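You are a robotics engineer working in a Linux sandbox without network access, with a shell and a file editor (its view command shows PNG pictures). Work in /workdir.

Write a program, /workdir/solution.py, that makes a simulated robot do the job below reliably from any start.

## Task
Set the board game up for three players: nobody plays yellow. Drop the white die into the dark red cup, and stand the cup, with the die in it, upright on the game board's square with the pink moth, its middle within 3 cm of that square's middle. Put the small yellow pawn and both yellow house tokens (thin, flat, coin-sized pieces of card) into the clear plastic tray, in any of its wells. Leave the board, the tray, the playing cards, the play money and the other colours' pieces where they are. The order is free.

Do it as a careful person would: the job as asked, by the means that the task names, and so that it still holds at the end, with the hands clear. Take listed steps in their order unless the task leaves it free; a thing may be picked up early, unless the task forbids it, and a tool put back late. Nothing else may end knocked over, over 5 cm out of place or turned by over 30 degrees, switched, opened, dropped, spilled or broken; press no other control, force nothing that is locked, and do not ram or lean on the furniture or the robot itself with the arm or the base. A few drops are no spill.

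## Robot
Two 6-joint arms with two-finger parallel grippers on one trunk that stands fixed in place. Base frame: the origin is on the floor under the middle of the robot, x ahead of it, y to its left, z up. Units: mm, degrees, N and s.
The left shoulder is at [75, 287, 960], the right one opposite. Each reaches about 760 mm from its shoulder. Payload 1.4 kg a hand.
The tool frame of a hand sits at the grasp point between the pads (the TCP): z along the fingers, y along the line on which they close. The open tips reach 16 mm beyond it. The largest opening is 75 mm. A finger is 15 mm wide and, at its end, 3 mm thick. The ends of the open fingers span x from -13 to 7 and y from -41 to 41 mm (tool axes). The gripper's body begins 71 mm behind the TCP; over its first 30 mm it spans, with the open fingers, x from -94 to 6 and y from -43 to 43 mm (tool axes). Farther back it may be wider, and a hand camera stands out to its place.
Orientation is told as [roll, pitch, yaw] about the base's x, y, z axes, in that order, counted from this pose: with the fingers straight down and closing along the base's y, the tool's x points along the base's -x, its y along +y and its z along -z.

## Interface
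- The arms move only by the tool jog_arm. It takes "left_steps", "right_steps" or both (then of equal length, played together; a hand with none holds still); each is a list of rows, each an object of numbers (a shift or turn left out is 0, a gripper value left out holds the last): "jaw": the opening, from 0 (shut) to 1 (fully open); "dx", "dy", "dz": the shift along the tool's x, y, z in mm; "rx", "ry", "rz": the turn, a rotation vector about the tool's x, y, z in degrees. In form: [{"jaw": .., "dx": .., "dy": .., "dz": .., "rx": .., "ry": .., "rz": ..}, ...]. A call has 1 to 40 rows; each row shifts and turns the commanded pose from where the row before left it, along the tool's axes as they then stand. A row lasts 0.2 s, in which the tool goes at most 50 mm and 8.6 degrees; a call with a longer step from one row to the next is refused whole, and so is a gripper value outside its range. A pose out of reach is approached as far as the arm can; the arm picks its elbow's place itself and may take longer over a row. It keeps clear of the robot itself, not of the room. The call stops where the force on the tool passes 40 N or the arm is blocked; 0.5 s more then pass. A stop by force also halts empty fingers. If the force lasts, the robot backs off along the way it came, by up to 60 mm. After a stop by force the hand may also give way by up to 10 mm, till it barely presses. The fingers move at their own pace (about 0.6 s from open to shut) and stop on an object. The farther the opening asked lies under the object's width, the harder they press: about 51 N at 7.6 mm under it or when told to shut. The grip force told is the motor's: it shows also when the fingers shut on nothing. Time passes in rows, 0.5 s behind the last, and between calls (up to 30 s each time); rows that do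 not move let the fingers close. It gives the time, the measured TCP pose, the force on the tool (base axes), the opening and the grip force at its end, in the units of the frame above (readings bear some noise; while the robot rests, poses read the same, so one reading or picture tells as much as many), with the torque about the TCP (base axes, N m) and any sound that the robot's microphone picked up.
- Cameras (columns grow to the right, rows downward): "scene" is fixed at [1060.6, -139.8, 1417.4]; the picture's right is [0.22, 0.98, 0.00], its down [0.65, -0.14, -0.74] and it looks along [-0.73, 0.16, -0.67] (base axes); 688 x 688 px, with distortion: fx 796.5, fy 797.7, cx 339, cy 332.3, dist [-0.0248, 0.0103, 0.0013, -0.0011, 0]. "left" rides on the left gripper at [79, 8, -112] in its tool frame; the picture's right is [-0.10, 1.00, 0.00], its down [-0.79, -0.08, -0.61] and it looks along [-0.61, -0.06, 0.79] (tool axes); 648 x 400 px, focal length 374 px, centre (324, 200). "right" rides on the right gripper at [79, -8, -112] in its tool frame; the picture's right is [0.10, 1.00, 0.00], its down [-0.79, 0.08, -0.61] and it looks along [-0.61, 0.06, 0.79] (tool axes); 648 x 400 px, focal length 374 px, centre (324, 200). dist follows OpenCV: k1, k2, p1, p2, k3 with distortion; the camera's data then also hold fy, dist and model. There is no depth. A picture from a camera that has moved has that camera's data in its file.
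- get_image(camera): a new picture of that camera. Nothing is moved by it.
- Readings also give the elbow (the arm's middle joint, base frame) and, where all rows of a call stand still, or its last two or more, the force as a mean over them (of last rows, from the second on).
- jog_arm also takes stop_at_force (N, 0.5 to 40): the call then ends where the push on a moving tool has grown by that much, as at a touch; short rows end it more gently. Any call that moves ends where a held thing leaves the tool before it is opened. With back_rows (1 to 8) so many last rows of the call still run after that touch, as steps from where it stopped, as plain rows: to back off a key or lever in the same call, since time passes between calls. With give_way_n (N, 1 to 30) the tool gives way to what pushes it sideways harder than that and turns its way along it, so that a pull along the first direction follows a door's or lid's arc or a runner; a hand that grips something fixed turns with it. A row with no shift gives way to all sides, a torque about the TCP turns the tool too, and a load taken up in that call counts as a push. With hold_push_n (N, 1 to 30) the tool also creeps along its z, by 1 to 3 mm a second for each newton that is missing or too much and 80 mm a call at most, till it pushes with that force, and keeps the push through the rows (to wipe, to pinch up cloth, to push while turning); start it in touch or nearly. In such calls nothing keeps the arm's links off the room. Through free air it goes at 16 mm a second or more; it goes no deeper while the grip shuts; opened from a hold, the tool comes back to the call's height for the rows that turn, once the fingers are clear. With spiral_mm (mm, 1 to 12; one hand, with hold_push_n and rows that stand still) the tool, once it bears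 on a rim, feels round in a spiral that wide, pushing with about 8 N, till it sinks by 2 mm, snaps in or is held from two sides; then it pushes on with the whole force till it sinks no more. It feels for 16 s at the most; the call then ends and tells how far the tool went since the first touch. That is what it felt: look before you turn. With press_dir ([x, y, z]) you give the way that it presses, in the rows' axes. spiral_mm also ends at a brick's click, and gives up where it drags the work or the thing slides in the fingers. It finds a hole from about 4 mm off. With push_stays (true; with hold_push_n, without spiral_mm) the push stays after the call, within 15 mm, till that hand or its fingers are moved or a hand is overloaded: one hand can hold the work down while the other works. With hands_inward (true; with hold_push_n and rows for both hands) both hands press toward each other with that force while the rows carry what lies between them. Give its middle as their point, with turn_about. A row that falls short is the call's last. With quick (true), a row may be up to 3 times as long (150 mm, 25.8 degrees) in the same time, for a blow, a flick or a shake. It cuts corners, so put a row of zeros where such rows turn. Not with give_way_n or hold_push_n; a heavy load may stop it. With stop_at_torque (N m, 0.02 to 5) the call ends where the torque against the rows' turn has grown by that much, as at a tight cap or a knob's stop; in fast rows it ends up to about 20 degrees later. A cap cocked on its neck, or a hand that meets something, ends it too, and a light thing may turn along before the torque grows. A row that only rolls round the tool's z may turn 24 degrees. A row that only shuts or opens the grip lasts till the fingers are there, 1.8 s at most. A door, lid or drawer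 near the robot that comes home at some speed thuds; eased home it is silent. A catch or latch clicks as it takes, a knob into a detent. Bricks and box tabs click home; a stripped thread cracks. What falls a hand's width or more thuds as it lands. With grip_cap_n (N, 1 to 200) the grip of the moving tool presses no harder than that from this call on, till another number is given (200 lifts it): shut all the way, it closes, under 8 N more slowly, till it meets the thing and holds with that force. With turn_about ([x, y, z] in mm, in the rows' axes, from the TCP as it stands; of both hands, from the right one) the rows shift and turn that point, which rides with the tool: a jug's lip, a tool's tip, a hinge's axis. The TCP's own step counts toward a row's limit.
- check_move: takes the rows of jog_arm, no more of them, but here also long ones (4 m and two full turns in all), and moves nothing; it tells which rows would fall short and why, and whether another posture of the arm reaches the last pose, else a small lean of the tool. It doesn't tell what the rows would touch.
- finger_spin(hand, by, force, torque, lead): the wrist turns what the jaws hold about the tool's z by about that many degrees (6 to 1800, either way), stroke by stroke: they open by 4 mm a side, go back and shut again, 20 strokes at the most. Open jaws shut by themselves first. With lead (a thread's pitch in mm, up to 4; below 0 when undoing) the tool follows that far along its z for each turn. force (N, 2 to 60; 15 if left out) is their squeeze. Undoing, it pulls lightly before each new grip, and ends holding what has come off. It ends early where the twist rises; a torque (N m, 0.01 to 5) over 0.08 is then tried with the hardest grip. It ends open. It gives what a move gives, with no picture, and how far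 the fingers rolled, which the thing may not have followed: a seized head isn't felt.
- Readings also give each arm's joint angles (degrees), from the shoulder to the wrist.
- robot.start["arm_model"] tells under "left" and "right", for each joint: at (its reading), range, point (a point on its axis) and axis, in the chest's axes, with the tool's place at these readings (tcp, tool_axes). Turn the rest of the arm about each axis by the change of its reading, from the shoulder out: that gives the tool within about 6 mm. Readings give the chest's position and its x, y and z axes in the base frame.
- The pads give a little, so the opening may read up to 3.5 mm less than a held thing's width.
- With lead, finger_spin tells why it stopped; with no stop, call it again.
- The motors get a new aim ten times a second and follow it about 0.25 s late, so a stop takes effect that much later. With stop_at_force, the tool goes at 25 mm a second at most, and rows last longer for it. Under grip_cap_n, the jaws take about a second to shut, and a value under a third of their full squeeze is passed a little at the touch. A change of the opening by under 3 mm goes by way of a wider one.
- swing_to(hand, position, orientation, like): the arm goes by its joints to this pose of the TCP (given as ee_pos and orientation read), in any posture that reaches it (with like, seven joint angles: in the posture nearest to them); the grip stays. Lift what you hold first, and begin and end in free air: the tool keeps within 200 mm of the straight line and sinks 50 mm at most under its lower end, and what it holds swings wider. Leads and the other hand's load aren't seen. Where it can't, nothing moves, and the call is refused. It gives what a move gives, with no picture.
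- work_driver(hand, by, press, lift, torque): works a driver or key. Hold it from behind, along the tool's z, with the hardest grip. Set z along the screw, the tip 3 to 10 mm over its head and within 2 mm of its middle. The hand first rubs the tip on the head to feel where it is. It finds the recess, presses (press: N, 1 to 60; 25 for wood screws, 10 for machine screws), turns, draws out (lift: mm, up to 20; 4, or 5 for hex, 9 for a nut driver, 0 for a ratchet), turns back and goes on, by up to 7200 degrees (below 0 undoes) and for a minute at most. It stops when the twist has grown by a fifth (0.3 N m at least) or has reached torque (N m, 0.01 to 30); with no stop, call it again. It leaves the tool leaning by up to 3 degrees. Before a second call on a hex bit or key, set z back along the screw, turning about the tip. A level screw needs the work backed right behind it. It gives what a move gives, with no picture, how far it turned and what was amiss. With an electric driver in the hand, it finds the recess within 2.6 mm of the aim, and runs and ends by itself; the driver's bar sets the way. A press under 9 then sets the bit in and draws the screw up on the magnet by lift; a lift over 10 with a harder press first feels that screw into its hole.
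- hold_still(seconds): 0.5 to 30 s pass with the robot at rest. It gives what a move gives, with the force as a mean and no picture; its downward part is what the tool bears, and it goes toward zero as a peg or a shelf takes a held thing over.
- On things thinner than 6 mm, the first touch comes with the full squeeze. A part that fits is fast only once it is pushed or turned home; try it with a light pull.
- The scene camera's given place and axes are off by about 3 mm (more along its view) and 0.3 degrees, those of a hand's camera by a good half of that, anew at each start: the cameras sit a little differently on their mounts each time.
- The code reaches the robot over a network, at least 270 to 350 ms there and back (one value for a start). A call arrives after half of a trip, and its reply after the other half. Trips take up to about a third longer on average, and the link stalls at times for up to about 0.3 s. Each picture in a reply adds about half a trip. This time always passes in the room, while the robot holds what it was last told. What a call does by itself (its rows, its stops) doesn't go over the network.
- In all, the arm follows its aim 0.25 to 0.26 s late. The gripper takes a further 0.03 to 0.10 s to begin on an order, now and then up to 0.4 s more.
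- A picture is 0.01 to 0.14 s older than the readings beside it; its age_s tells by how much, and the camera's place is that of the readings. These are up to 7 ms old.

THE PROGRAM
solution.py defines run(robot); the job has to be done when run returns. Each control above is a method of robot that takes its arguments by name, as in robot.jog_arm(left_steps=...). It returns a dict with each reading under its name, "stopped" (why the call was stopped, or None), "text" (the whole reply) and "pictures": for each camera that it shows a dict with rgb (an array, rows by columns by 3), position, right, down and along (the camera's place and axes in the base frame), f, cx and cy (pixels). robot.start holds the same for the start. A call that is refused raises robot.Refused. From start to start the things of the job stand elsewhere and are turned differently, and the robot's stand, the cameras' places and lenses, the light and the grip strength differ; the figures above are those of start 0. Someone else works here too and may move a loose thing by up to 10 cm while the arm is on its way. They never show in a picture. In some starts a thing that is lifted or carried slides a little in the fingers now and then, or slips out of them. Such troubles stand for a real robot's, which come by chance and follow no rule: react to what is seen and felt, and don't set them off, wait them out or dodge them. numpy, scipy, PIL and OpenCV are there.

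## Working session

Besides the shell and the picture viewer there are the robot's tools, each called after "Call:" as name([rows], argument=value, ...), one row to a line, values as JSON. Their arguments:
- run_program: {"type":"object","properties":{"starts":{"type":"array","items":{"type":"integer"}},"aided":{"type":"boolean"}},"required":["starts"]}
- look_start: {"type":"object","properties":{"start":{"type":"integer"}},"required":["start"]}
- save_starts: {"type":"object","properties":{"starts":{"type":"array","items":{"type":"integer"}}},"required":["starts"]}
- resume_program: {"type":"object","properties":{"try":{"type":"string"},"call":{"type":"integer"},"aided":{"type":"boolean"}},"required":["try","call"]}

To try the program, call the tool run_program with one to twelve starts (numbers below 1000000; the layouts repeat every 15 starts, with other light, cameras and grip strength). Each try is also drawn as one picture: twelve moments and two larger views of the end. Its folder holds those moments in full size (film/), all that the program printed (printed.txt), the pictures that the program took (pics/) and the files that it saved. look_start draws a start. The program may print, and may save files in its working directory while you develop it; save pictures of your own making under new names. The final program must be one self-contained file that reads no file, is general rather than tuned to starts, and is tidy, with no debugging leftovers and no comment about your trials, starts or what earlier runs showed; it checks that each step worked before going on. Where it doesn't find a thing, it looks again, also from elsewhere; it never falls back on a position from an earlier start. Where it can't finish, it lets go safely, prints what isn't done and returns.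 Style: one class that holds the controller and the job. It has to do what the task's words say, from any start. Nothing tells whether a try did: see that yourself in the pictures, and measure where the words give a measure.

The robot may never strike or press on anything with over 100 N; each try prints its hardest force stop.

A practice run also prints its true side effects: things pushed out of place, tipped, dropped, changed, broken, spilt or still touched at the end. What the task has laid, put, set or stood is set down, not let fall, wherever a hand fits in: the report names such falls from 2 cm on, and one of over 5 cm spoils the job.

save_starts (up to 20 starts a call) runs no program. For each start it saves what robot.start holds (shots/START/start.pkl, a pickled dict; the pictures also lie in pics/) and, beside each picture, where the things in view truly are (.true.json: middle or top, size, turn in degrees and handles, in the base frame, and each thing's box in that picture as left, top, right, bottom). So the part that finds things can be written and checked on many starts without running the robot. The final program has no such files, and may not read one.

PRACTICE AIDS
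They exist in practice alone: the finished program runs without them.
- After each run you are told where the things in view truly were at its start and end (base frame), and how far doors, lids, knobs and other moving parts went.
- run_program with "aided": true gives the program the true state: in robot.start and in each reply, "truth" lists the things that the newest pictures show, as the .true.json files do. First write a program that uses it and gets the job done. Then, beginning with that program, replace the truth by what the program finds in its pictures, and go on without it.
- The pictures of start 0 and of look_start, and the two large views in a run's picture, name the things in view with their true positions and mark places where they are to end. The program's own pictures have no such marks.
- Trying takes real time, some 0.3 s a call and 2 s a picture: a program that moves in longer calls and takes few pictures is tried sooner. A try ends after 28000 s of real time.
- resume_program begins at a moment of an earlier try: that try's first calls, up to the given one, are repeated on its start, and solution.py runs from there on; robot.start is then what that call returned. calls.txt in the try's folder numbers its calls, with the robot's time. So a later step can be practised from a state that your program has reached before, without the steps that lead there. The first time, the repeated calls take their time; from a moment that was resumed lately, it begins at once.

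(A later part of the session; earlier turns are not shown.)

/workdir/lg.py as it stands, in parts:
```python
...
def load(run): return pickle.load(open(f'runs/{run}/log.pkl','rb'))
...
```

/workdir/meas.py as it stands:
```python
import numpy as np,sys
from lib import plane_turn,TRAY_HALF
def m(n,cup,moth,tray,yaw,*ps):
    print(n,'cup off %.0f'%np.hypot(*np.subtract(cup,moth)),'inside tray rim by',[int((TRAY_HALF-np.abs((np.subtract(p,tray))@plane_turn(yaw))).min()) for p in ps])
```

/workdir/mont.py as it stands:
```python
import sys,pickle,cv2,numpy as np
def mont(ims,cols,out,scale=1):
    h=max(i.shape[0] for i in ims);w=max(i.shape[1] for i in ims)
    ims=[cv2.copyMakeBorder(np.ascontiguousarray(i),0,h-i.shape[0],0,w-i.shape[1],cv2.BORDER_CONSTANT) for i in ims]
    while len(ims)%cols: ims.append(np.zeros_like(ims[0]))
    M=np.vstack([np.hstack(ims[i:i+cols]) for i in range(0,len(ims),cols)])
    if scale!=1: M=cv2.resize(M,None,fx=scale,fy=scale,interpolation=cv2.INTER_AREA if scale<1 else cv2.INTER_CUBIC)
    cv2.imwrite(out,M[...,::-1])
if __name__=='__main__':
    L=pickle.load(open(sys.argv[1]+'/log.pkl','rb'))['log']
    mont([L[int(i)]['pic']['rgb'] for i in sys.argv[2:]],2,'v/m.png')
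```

Call:
run_program(starts=[212,196,199], aided=true)

```text
start 212: the program ran to its end; ended at 277 s after 177 calls; force stops 0; side effects: none; picture: runs/067_start212/film.png
truly, at the start (base frame, mm): die middle [371.0, 4.0, 746.0], turned -86.0 degrees; dice cup middle [363.0, -83.0, 778.0], turned 0.0 degrees; pink moth square top [495.0, -219.0, 741.0], turned -90.0 degrees; yellow pawn middle [375.0, 53.0, 745.0], turned -90.0 degrees; clear game tray middle [543.0, 106.0, 753.0], turned 159.0 degrees; yellow house token middle [375.0, 177.0, 740.0], turned -112.0 degrees; yellow house token middle [378.0, 275.0, 740.0], turned -34.0 degrees; yellow-backed silver whale card middle [403.0, -247.0, 746.0]; yellow-backed golden moth card middle [400.0, -247.0, 744.0]; yellow-backed white egret card middle [403.0, -247.0, 745.0]; yellow-backed night moth card middle [399.0, -247.0, 743.0]; yellow-backed red crane card middle [402.0, -248.0, 745.0]; yellow-backed sand crab card middle [397.0, -249.0, 742.0]; yellow-backed purple crab card middle [393.0, -249.0, 740.0]; yellow-backed turtle card middle [395.0, -251.0, 741.0]; yellow-backed speckled hen card middle [401.0, -250.0, 744.0]
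truly, at the end (base frame, mm): die middle [371.0, 4.0, 746.0], turned -86.0 degrees; dice cup middle [363.0, -83.0, 778.0], turned 0.0 degrees; pink moth square top [495.0, -219.0, 741.0], turned -90.0 degrees; yellow pawn middle [375.0, 53.0, 745.0], turned -90.0 degrees; clear game tray middle [543.0, 106.0, 753.0], turned 159.0 degrees; yellow house token middle [375.0, 177.0, 740.0], turned -112.0 degrees; yellow house token middle [378.0, 275.0, 740.0], turned -34.0 degrees; blue-backed golden carp card middle [404.0, -352.0, 746.0]; blue-backed pink moth card middle [399.0, -347.0, 740.0]; blue-backed blue whale card middle [402.0, -343.0, 741.0]; blue-backed squid card middle [400.0, -357.0, 741.0]; blue-backed golden pheasant card middle [407.0, -353.0, 745.0]; blue-backed green carp card middle [407.0, -348.0, 745.0]; blue-backed green snail card middle [405.0, -342.0, 742.0]; blue-backed grey heron card middle [407.0, -344.0, 744.0]; blue-backed yellow fish card middle [403.0, -359.0, 742.0]

start 196: the program ran to its end; ended at 261 s after 177 calls; force stops 0; side effects: none; picture: runs/067_start196/film.png
truly, at the start (base frame, mm): die middle [457.0, 16.0, 746.0], turned 163.0 degrees; dice cup middle [468.0, -107.0, 778.0], turned 98.0 degrees; pink moth square top [545.0, -219.0, 741.0], turned -90.0 degrees; yellow pawn middle [425.0, 53.0, 745.0], turned -90.0 degrees; clear game tray middle [612.0, 191.0, 753.0], turned 126.0 degrees; yellow house token middle [407.0, 153.0, 740.0], turned 81.0 degrees; yellow house token middle [412.0, 309.0, 740.0], turned 82.0 degrees; yellow-backed golden moth card middle [450.0, -247.0, 744.0]; yellow-backed night moth card middle [449.0, -247.0, 743.0]; yellow-backed silver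 whale card middle [453.0, -247.0, 746.0]; yellow-backed purple crab card middle [443.0, -249.0, 740.0]; yellow-backed sand crab card middle [447.0, -249.0, 742.0]; yellow-backed red crane card middle [452.0, -248.0, 745.0]; yellow-backed turtle card middle [445.0, -251.0, 741.0]; yellow-backed speckled hen card middle [451.0, -250.0, 744.0]; yellow-backed starfish card middle [456.0, -253.0, 742.0]
truly, at the end (base frame, mm): die middle [457.0, 16.0, 746.0], turned 163.0 degrees; dice cup middle [468.0, -107.0, 778.0], turned 98.0 degrees; pink moth square top [545.0, -219.0, 741.0], turned -90.0 degrees; yellow pawn middle [425.0, 53.0, 745.0], turned -90.0 degrees; clear game tray middle [676.0, 118.0, 753.0], turned 123.0 degrees; yellow house token middle [407.0, 153.0, 740.0], turned 81.0 degrees; yellow house token middle [412.0, 309.0, 740.0], turned 82.0 degrees; blue-backed golden carp card middle [454.0, -352.0, 746.0]; blue-backed blue whale card middle [452.0, -343.0, 741.0]; blue-backed squid card middle [450.0, -357.0, 741.0]; blue-backed golden pheasant card middle [457.0, -353.0, 745.0]; yellow-backed purple crab card middle [443.0, -249.0, 740.0]; blue-backed green snail card middle [455.0, -342.0, 742.0]; yellow-backed turtle card middle [445.0, -251.0, 741.0]; blue-backed yellow fish card middle [453.0, -359.0, 742.0]; blue-backed green carp card middle [457.0, -348.0, 745.0]

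start 199: the program ran to its end; ended at 271 s after 177 calls; force stops 0; side effects: none; picture: runs/067_start199/film.png
truly, at the start (base frame, mm): die middle [449.0, 37.0, 746.0], turned -177.0 degrees; dice cup middle [476.0, -171.0, 778.0], turned -174.0 degrees; pink moth square top [595.0, -219.0, 741.0], turned -90.0 degrees; yellow pawn middle [475.0, 53.0, 745.0], turned -90.0 degrees; clear game tray middle [672.0, 171.0, 753.0], turned 134.0 degrees; yellow house token middle [488.0, 227.0, 740.0], turned 43.0 degrees; yellow house token middle [453.0, 185.0, 740.0], turned -43.0 degrees; yellow-backed purple crab card middle [493.0, -249.0, 740.0]; yellow-backed golden moth card middle [500.0, -247.0, 744.0]; yellow-backed night moth card middle [499.0, -247.0, 743.0]; yellow-backed sand crab card middle [497.0, -249.0, 742.0]; yellow-backed turtle card middle [495.0, -251.0, 741.0]; yellow-backed silver whale card middle [503.0, -247.0, 746.0]; yellow-backed white egret card middle [503.0, -247.0, 745.0]; yellow-backed red crane card middle [502.0, -248.0, 745.0]; yellow-backed speckled hen card middle [501.0, -250.0, 744.0]
truly, at the end (base frame, mm): die middle [449.0, 37.0, 746.0], turned -177.0 degrees; dice cup middle [476.0, -171.0, 778.0], turned -174.0 degrees; pink moth square top [595.0, -219.0, 741.0], turned -90.0 degrees; yellow pawn middle [475.0, 53.0, 745.0], turned -90.0 degrees; clear game tray middle [672.0, 171.0, 753.0], turned 134.0 degrees; yellow house token middle [488.0, 227.0, 740.0], turned 43.0 degrees; yellow house token middle [453.0, 185.0, 740.0], turned -43.0 degrees; blue-backed pink moth card middle [499.0, -347.0, 740.0]; blue-backed golden carp card middle [504.0, -352.0, 746.0]; blue-backed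 squid card middle [500.0, -357.0, 741.0]; blue-backed blue whale card middle [502.0, -343.0, 741.0]; yellow-backed purple crab card middle [493.0, -249.0, 740.0]; yellow-backed turtle card middle [495.0, -251.0, 741.0]; blue-backed green snail card middle [505.0, -342.0, 742.0]; blue-backed yellow fish card middle [503.0, -359.0, 742.0]; blue-backed golden pheasant card middle [507.0, -353.0, 745.0]
truly, parts that move: game box lid turns from 0 (shut) to 150 (open) degrees: -0 at the start, -0 to -0 on the way, -0 at the end
```

```bash
cd /workdir && cp old/solution_064.py solution.py && python - <<'E'
import glob,pickle,numpy as np
np.set_printoptions(precision=1,suppress=True,linewidth=200)
A=[]
for f in sorted(glob.glob('runs/067*/prof.pkl')):
    R=pickle.load(open(f,'rb'))
    for i,(a,b,r) in enumerate(R):
        A.append(r)
        if i<9: print(a[[0,1,5]].astype(int),b[[0,1,4,5]].astype(int),np.round(r).astype(int))
A=np.array(A); print(A.mean(0),A.std(0),A.min(0),A.max(0),sep='\n')
E
```

```text
[470 182 -15] [529 242 -20   0] [-3 -3 -5 -5 -5 -5 -5]
[363 150 -30] [540 216 -20   0] [-1  0  1  2  2  1  3]
[444 345  15] [604 265 -30   0] [-3 -2  3  4  5  4  5]
[397 213   0] [622 245 -30   0] [-2  3  4  5  5  5  6]
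[469 108   0] [551  90 -30   0] [-5 -5 -7 -6 -7 -7 -7]
[415 409   0] [552  85 -30   0] [-2 -3 -5 -4  4  3  7]
[427 104   0] [476 266   0  60] [-2 -3 -4 -3 -3 -4 -1]
[473  95  15] [605 106 -30   0] [-1  7  4  5  2  3  5]
[489 311   0] [533 256 -20   0] [-4 -4 -5 -5 -4 -5 -5]
[362 368   0] [557  98 -30   0] [-1  1  1  2  2  4  5]
[482 438 -15] [522 193 -20   0] [-6 -7 -6 -7 -6 -4 -4]
[428 423   0] [600 196 -30   0] [-3 -5 -2  3  4  4  3]
[405 198 -30] [529 117 -30   0] [0 3 3 2 3 2 3]
[397 344  30] [473 209 -10   0] [-1  2  2  3  2  3  4]
[484 200 -15] [546  83 -30   0] [-7 -5 -7 -6 -8 -6 -2]
[411 349   0] [468  74 -20   0] [-1 -3 -5 -1  3  3  2]
[465 213   0] [548 287 -20   0] [-4 -5 -6 -7 -7 -6 -5]
[396 255   0] [590 167 -30   0] [0 3 2 3 3 2 4]
[375 164   0] [484 176 -10   0] [0 4 3 4 3 4 4]
[389 140 -15] [608 277 -30   0] [-1  0  3  2  3  4  3]
[470 210  30] [614 206 -30   0] [-5  4  5  4  5  3  4]
[438 204 -15] [559 199 -30   0] [-3 -4 -5 -5 -5 -2  4]
[441 354 -30] [586 151 -30   0] [-1  1  4  4  3  3  3]
[438 328 -60] [515 118 -20   0] [0 5 4 3 2 2 2]
[482 203  30] [579 121 -30   0] [-3 -4 -1  3  3  7  7]
[470 284 -15] [551 240 -20   0] [-3 -6 -7 -5 -4 -3 -2]
[361 338   0] [599 226 -30   0] [0 2 1 1 3 3 3]
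[-2.1 -0.5 -0.4  0.2  0.6  0.9  1.9]
[1.7 3.6 4.  3.9 3.9 3.8 3.6]
[-6.9 -7.2 -7.2 -7.5 -8.1 -7.5 -7.3]
[0.2 7.2 5.4 4.9 5.3 7.  7.1]
```

```bash
cd /workdir && cmp solution.py runs/065_start212/solution.py && echo same_as_tested && python - <<'E'
import ast,re
src=open('solution.py').read(); t=ast.parse(src)
names=[n.name for n in ast.walk(t) if isinstance(n,(ast.FunctionDef,ast.ClassDef))]
names+=[x.id for n in t.body if isinstance(n,ast.Assign) for tg in n.targets for x in ast.walk(tg) if isinstance(x,ast.Name)]
names+=[(a.asname or a.name) for n in t.body if isinstance(n,(ast.Import,ast.ImportFrom)) for a in n.names]
print('unused:',[n for n in names if len(re.findall(r'\b'+n+r'\b',src))<2])
print('classes:',[n.name for n in t.body if isinstance(n,ast.ClassDef)])
E
grep -n -i -E "open\(|pickle|truth|imread|imwrite|debug|trial|todo|print\(" solution.py; wc -l solution.py
```

```text
same_as_tested
unused: ['run', '__init__']
classes: ['Setback', 'BoardGameSetter']
1456:                print(f"Setback: {trouble}.")
1459:        print("Not done: " + "; ".join(steps) + "." if steps else "The game is set up for three players.")
1463 solution.py
```

Call:
run_program(starts=[215,216,217,218,219,220])

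```text
start 215: the program ran to its end; ended at 263 s after 138 calls; force stops 0; side effects: none; picture: runs/068_start215/film.png
truly, at the start (base frame, mm): die middle [338.0, -24.0, 746.0], turned -115.0 degrees; dice cup middle [400.0, -83.0, 778.0], turned 178.0 degrees; pink moth square top [495.0, -219.0, 741.0], turned -90.0 degrees; yellow pawn middle [375.0, 53.0, 745.0], turned -90.0 degrees; clear game tray middle [564.0, 93.0, 753.0], turned -12.0 degrees; yellow house token middle [375.0, 190.0, 740.0], turned -105.0 degrees; yellow house token middle [411.0, 344.0, 740.0], turned -18.0 degrees; yellow-backed silver whale card middle [403.0, -247.0, 746.0]; yellow-backed golden moth card middle [400.0, -247.0, 744.0]; yellow-backed white egret card middle [403.0, -247.0, 745.0]; yellow-backed night moth card middle [399.0, -247.0, 743.0]; yellow-backed red crane card middle [402.0, -248.0, 745.0]; yellow-backed sand crab card middle [397.0, -249.0, 742.0]; yellow-backed purple crab card middle [393.0, -249.0, 740.0]; yellow-backed turtle card middle [395.0, -251.0, 741.0]; yellow-backed speckled hen card middle [401.0, -250.0, 744.0]
truly, at the end (base frame, mm): dice cup middle [492.0, -223.0, 778.0], turned 178.0 degrees; pink moth square top [495.0, -219.0, 741.0], turned -90.0 degrees; yellow pawn middle [513.0, 29.0, 749.0], turned -15.0 degrees; clear game tray middle [564.0, 93.0, 753.0], turned -12.0 degrees; yellow house token middle [543.0, 172.0, 744.0], turned -106.0 degrees; yellow house token middle [536.0, 126.0, 744.0], turned -17.0 degrees; blue-backed golden carp card middle [404.0, -352.0, 746.0]; blue-backed pink moth card middle [399.0, -347.0, 740.0]; blue-backed blue whale card middle [402.0, -343.0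, 741.0]; blue-backed squid card middle [400.0, -357.0, 741.0]; blue-backed golden pheasant card middle [407.0, -353.0, 745.0]; blue-backed green carp card middle [407.0, -348.0, 745.0]; blue-backed green snail card middle [405.0, -342.0, 742.0]; blue-backed yellow fish card middle [403.0, -359.0, 742.0]; blue-backed grey heron card middle [407.0, -344.0, 744.0]; blue-backed red beetle card middle [405.0, -357.0, 743.0]
The game is set up for three players.

start 216: the program ran to its end; ended at 261 s after 136 calls; force stops 0; side effects: none; picture: runs/068_start216/film.png
truly, at the start (base frame, mm): die middle [408.0, 30.0, 746.0], turned 131.0 degrees; dice cup middle [416.0, -109.0, 778.0], turned 149.0 degrees; pink moth square top [545.0, -168.0, 741.0], turned -90.0 degrees; yellow pawn middle [425.0, 103.0, 745.0], turned -90.0 degrees; clear game tray middle [576.0, 232.0, 753.0], turned -1.0 degrees; yellow house token middle [393.0, 76.0, 740.0], turned 171.0 degrees; yellow house token middle [447.0, 354.0, 740.0], turned 124.0 degrees; yellow-backed purple crab card middle [444.0, -199.0, 740.0]; yellow-backed golden moth card middle [451.0, -197.0, 744.0]; yellow-backed sand crab card middle [448.0, -199.0, 742.0]; yellow-backed night moth card middle [450.0, -197.0, 743.0]; yellow-backed silver whale card middle [453.0, -196.0, 746.0]; yellow-backed turtle card middle [446.0, -201.0, 741.0]; yellow-backed white egret card middle [454.0, -197.0, 745.0]; yellow-backed red crane card middle [453.0, -198.0, 745.0]; yellow-backed speckled hen card middle [452.0, -200.0, 744.0]
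truly, at the end (base frame, mm): die middle [544.0, -158.0, 751.0], turned 102.0 degrees; dice cup middle [540.0, -168.0, 778.0], turned 149.0 degrees; pink moth square top [545.0, -168.0, 741.0], turned -90.0 degrees; yellow pawn middle [539.0, 289.0, 749.0], turned 148.0 degrees; clear game tray middle [576.0, 232.0, 753.0], turned -1.0 degrees; yellow house token middle [525.0, 257.0, 744.0], turned 165.0 degrees; yellow house token middle [524.0, 308.0, 744.0], turned 134.0 degrees; blue-backed golden carp card middle [455.0, -302.0, 746.0]; blue-backed squid card middle [451.0, -307.0, 741.0]; blue-backed pink moth card middle [450.0, -297.0, 740.0]; blue-backed yellow fish card middle [454.0, -309.0, 742.0]; blue-backed golden pheasant card middle [457.0, -303.0, 745.0]; blue-backed blue whale card middle [453.0, -293.0, 741.0]; blue-backed green carp card middle [458.0, -298.0, 745.0]; blue-backed green snail card middle [456.0, -292.0, 742.0]; blue-backed grey heron card middle [458.0, -294.0, 744.0]
The game is set up for three players.

start 217: the program ran to its end; ended at 281 s after 150 calls; force stops 0; side effects: none; picture: runs/068_start217/film.png
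truly, at the start (base frame, mm): die middle [453.0, 99.0, 746.0], turned -94.0 degrees; dice cup middle [415.0, -90.0, 778.0], turned -43.0 degrees; pink moth square top [545.0, -169.0, 741.0], turned -90.0 degrees; yellow pawn middle [425.0, 103.0, 745.0], turned -90.0 degrees; clear game tray middle [618.0, 191.0, 753.0], turned -176.0 degrees; yellow house token middle [466.0, 62.0, 740.0], turned -41.0 degrees; yellow house token middle [389.0, 428.0, 740.0], turned -169.0 degrees; yellow-backed golden moth card middle [450.0, -197.0, 744.0]; yellow-backed purple crab card middle [443.0, -199.0, 740.0]; yellow-backed night moth card middle [449.0, -197.0, 743.0]; yellow-backed silver whale card middle [453.0, -197.0, 746.0]; yellow-backed sand crab card middle [447.0, -199.0, 742.0]; yellow-backed red crane card middle [452.0, -198.0, 745.0]; yellow-backed turtle card middle [445.0, -201.0, 741.0]; yellow-backed starfish card middle [456.0, -203.0, 742.0]; blue-backed blue whale card middle [452.0, -293.0, 741.0]
truly, at the end (base frame, mm): dice cup middle [546.0, -169.0, 778.0], turned -59.0 degrees; pink moth square top [545.0, -169.0, 741.0], turned -90.0 degrees; yellow pawn middle [577.0, 111.0, 749.0], turned 174.0 degrees; clear game tray middle [618.0, 191.0, 753.0], turned -176.0 degrees; yellow house token middle [578.0, 159.0, 744.0], turned -47.0 degrees; yellow house token middle [573.0, 257.0, 744.0], turned -166.0 degrees; blue-backed golden carp card middle [454.0, -302.0, 746.0]; blue-backed squid card middle [450.0, -307.0, 741.0]; blue-backed pink moth card middle [449.0, -297.0, 740.0]; blue-backed yellow fish card middle [453.0, -309.0, 742.0]; blue-backed golden pheasant card middle [457.0, -303.0, 745.0]; blue-backed blue whale card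 middle [452.0, -293.0, 741.0]; blue-backed red beetle card middle [455.0, -307.0, 743.0]; blue-backed green carp card middle [457.0, -298.0, 745.0]; blue-backed brown snail card middle [457.0, -306.0, 744.0]; blue-backed green snail card middle [455.0, -292.0, 742.0]
truly, parts that move: game box lid turns from 0 (shut) to 150 (open) degrees: -0 at the start, -0 to -0 on the way, -0 at the end
Setback: no cup is in sight.
The game is set up for three players.

start 218: the program ran to its end; ended at 343 s after 185 calls; force stops 0; side effects: none; picture: runs/068_start218/film.png
truly, at the start (base frame, mm): die middle [398.0, 15.0, 746.0], turned 83.0 degrees; dice cup middle [417.0, -80.0, 778.0], turned 65.0 degrees; pink moth square top [545.0, -169.0, 741.0], turned -90.0 degrees; yellow pawn middle [425.0, 103.0, 745.0], turned -90.0 degrees; clear game tray middle [619.0, 164.0, 753.0], turned -19.0 degrees; yellow house token middle [426.0, 334.0, 740.0], turned -93.0 degrees; yellow house token middle [503.0, 399.0, 740.0], turned 13.0 degrees; yellow-backed purple crab card middle [443.0, -199.0, 740.0]; yellow-backed golden moth card middle [450.0, -197.0, 744.0]; yellow-backed night moth card middle [449.0, -197.0, 743.0]; yellow-backed sand crab card middle [447.0, -199.0, 742.0]; yellow-backed silver whale card middle [453.0, -197.0, 746.0]; yellow-backed turtle card middle [445.0, -201.0, 741.0]; yellow-backed red crane card middle [452.0, -198.0, 745.0]; yellow-backed starfish card middle [456.0, -203.0, 742.0]; blue-backed blue whale card middle [452.0, -293.0, 741.0]
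truly, at the end (base frame, mm): dice cup middle [545.0, -166.0, 778.0], turned 66.0 degrees; pink moth square top [545.0, -169.0, 741.0], turned -90.0 degrees; yellow pawn middle [597.0, 257.0, 749.0], turned -12.0 degrees; clear game tray middle [619.0, 164.0, 753.0], turned -19.0 degrees; yellow house token middle [550.0, 110.0, 744.0], turned -106.0 degrees; yellow house token middle [587.0, 202.0, 744.0], turned -106.0 degrees; blue-backed golden carp card middle [454.0, -302.0, 746.0]; blue-backed squid card middle [450.0, -307.0, 741.0]; blue-backed pink moth card middle [449.0, -297.0, 740.0]; blue-backed golden pheasant card middle [457.0, -303.0, 745.0]; blue-backed blue whale card middle [452.0, -293.0, 741.0]; blue-backed green carp card middle [457.0, -298.0, 745.0]; blue-backed brown snail card middle [457.0, -306.0, 744.0]; blue-backed green snail card middle [455.0, -292.0, 742.0]; blue-backed grey heron card middle [457.0, -294.0, 744.0]; yellow-backed turtle card middle [445.0, -201.0, 741.0]
Setback: a move ended early: stopped in row 6 (left hand): the held thing left the tool; the commanded pose is now the measured one.
Setback: a move ended early: stopped in row 5 (left hand): the held thing left the tool; the commanded pose is now the measured one.
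The game is set up for three players.

start 219: the program ran to its end; ended at 250 s after 135 calls; force stops 0; side effects: none; picture: runs/068_start219/film.png
truly, at the start (base frame, mm): die middle [373.0, 34.0, 746.0], turned 127.0 degrees; dice cup middle [400.0, -86.0, 778.0], turned 66.0 degrees; pink moth square top [495.0, -169.0, 741.0], turned -90.0 degrees; yellow pawn middle [375.0, 103.0, 745.0], turned -90.0 degrees; clear game tray middle [568.0, 180.0, 753.0], turned 175.0 degrees; yellow house token middle [394.0, 333.0, 740.0], turned 99.0 degrees; yellow house token middle [401.0, 214.0, 740.0], turned 69.0 degrees; yellow-backed silver whale card middle [403.0, -197.0, 746.0]; yellow-backed golden moth card middle [400.0, -197.0, 744.0]; yellow-backed night moth card middle [399.0, -197.0, 743.0]; yellow-backed red crane card middle [402.0, -198.0, 745.0]; yellow-backed sand crab card middle [397.0, -199.0, 742.0]; yellow-backed purple crab card middle [393.0, -199.0, 740.0]; yellow-backed turtle card middle [395.0, -201.0, 741.0]; yellow-backed speckled hen card middle [401.0, -200.0, 744.0]; yellow-backed starfish card middle [406.0, -203.0, 742.0]
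truly, at the end (base frame, mm): dice cup middle [500.0, -175.0, 778.0], turned 63.0 degrees; pink moth square top [496.0, -168.0, 741.0], turned -90.0 degrees; yellow pawn middle [534.0, 272.0, 749.0], turned -11.0 degrees; clear game tray middle [567.0, 185.0, 753.0], turned 174.0 degrees; yellow house token middle [525.0, 129.0, 744.0], turned 102.0 degrees; yellow house token middle [529.0, 165.0, 744.0], turned 74.0 degrees; blue-backed golden carp card middle [404.0, -302.0, 746.0]; blue-backed squid card middle [400.0, -307.0, 741.0]; blue-backed pink moth card middle [399.0, -297.0, 740.0]; blue-backed golden pheasant card middle [407.0, -303.0, 745.0]; blue-backed yellow fish card middle [403.0, -309.0, 742.0]; blue-backed red beetle card middle [405.0, -307.0, 743.0]; blue-backed blue whale card middle [402.0, -293.0, 741.0]; blue-backed green carp card middle [407.0, -298.0, 745.0]; blue-backed brown snail card middle [407.0, -306.0, 744.0]; blue-backed green snail card middle [405.0, -292.0, 742.0]
The game is set up for three players.

start 220: the program ran to its end; ended at 256 s after 128 calls; force stops 0; side effects: yellow house token was let fall 3 cm into its place; picture: runs/068_start220/film.png
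truly, at the start (base frame, mm): die middle [431.0, 24.0, 746.0], turned 47.0 degrees; dice cup middle [432.0, -68.0, 778.0], turned 123.0 degrees; pink moth square top [545.0, -169.0, 741.0], turned -90.0 degrees; yellow pawn middle [425.0, 103.0, 745.0], turned -90.0 degrees; clear game tray middle [601.0, 94.0, 753.0], turned 4.0 degrees; yellow house token middle [410.0, 147.0, 740.0], turned 94.0 degrees; yellow house token middle [457.0, 400.0, 740.0], turned -156.0 degrees; yellow-backed golden moth card middle [450.0, -197.0, 744.0]; yellow-backed purple crab card middle [443.0, -199.0, 740.0]; yellow-backed night moth card middle [449.0, -197.0, 743.0]; yellow-backed silver whale card middle [453.0, -197.0, 746.0]; yellow-backed sand crab card middle [447.0, -199.0, 742.0]; yellow-backed red crane card middle [452.0, -198.0, 745.0]; yellow-backed turtle card middle [445.0, -201.0, 741.0]; yellow-backed starfish card middle [456.0, -203.0, 742.0]; blue-backed blue whale card middle [452.0, -293.0, 741.0]
truly, at the end (base frame, mm): dice cup middle [550.0, -170.0, 778.0], turned 124.0 degrees; pink moth square top [547.0, -168.0, 741.0], turned -90.0 degrees; yellow pawn middle [568.0, 120.0, 749.0], turned -13.0 degrees; clear game tray middle [601.0, 94.0, 753.0], turned 4.0 degrees; yellow house token middle [562.0, 165.0, 744.0], turned 148.0 degrees; yellow house token middle [549.0, 167.0, 745.0], turned -167.0 degrees; blue-backed golden carp card middle [454.0, -302.0, 746.0]; blue-backed squid card middle [450.0, -307.0, 741.0]; blue-backed pink moth card middle [449.0, -297.0, 740.0]; blue-backed yellow fish card middle [453.0, -309.0, 742.0]; blue-backed golden pheasant card middle [457.0, -303.0, 745.0]; blue-backed blue whale card middle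 [452.0, -293.0, 741.0]; blue-backed red beetle card middle [455.0, -307.0, 743.0]; blue-backed brown snail card middle [457.0, -306.0, 744.0]; blue-backed green carp card middle [457.0, -298.0, 745.0]; blue-backed green snail card middle [455.0, -292.0, 742.0]
truly, parts that move: game box lid turns from 0 (shut) to 150 (open) degrees: -0 at the start, -0 to -0 on the way, -0 at the end
Setback: a move ended early: stopped in row 16 (left hand): the held thing left the tool; the commanded pose is now the measured one.
Setback: no token is in sight.
The game is set up for three players.
```

```bash
cd /workdir && python - <<'E'
from meas import m
m(215,(492,-223),(495,-219),(564,93),-12,(513,29),(543,172),(536,126))
m(216,(540,-168),(545,-168),(576,232),-1,(539,289),(525,257),(524,308))
m(217,(546,-169),(545,-169),(618,191),-176,(577,111),(578,159),(573,257))
m(218,(545,-166),(545,-169),(619,164),-19,(597,257),(550,110),(587,202))
m(219,(500,-175),(496,-168),(567,185),174,(534,272),(525,129),(529,165))
m(220,(550,-170),(547,-168),(601,94),4,(568,120),(562,165),(549,167))
E
python chk.py 068; grep -l "left the tool" runs/06[458]_*/printed.txt | wc -l; cat runs/06[458]_*/printed.txt | cut -c1-40 | sort | uniq -c; cmp solution.py runs/068_start220/solution.py && echo final_is_tested
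```

```text
215 cup off 5 inside tray rim by [57, 57, 59]
216 cup off 5 inside tray rim by [56, 42, 40]
217 cup off 1 inside tray rim by [47, 51, 53]
218 cup off 3 inside tray rim by [42, 46, 51]
219 cup off 8 inside tray rim by [48, 58, 58]
220 cup off 4 inside tray rim by [62, 58, 47]
9
     11 Setback: a move ended early: stopped in 
      1 Setback: no cup is in sight.
      1 Setback: no token is in sight.
      2 Setback: the token is not in the fingers
     30 The game is set up for three players.
final_is_tested
```

View /workdir/v/m.png

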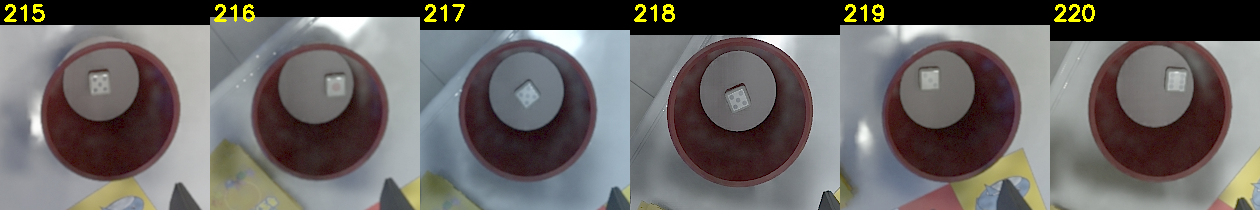

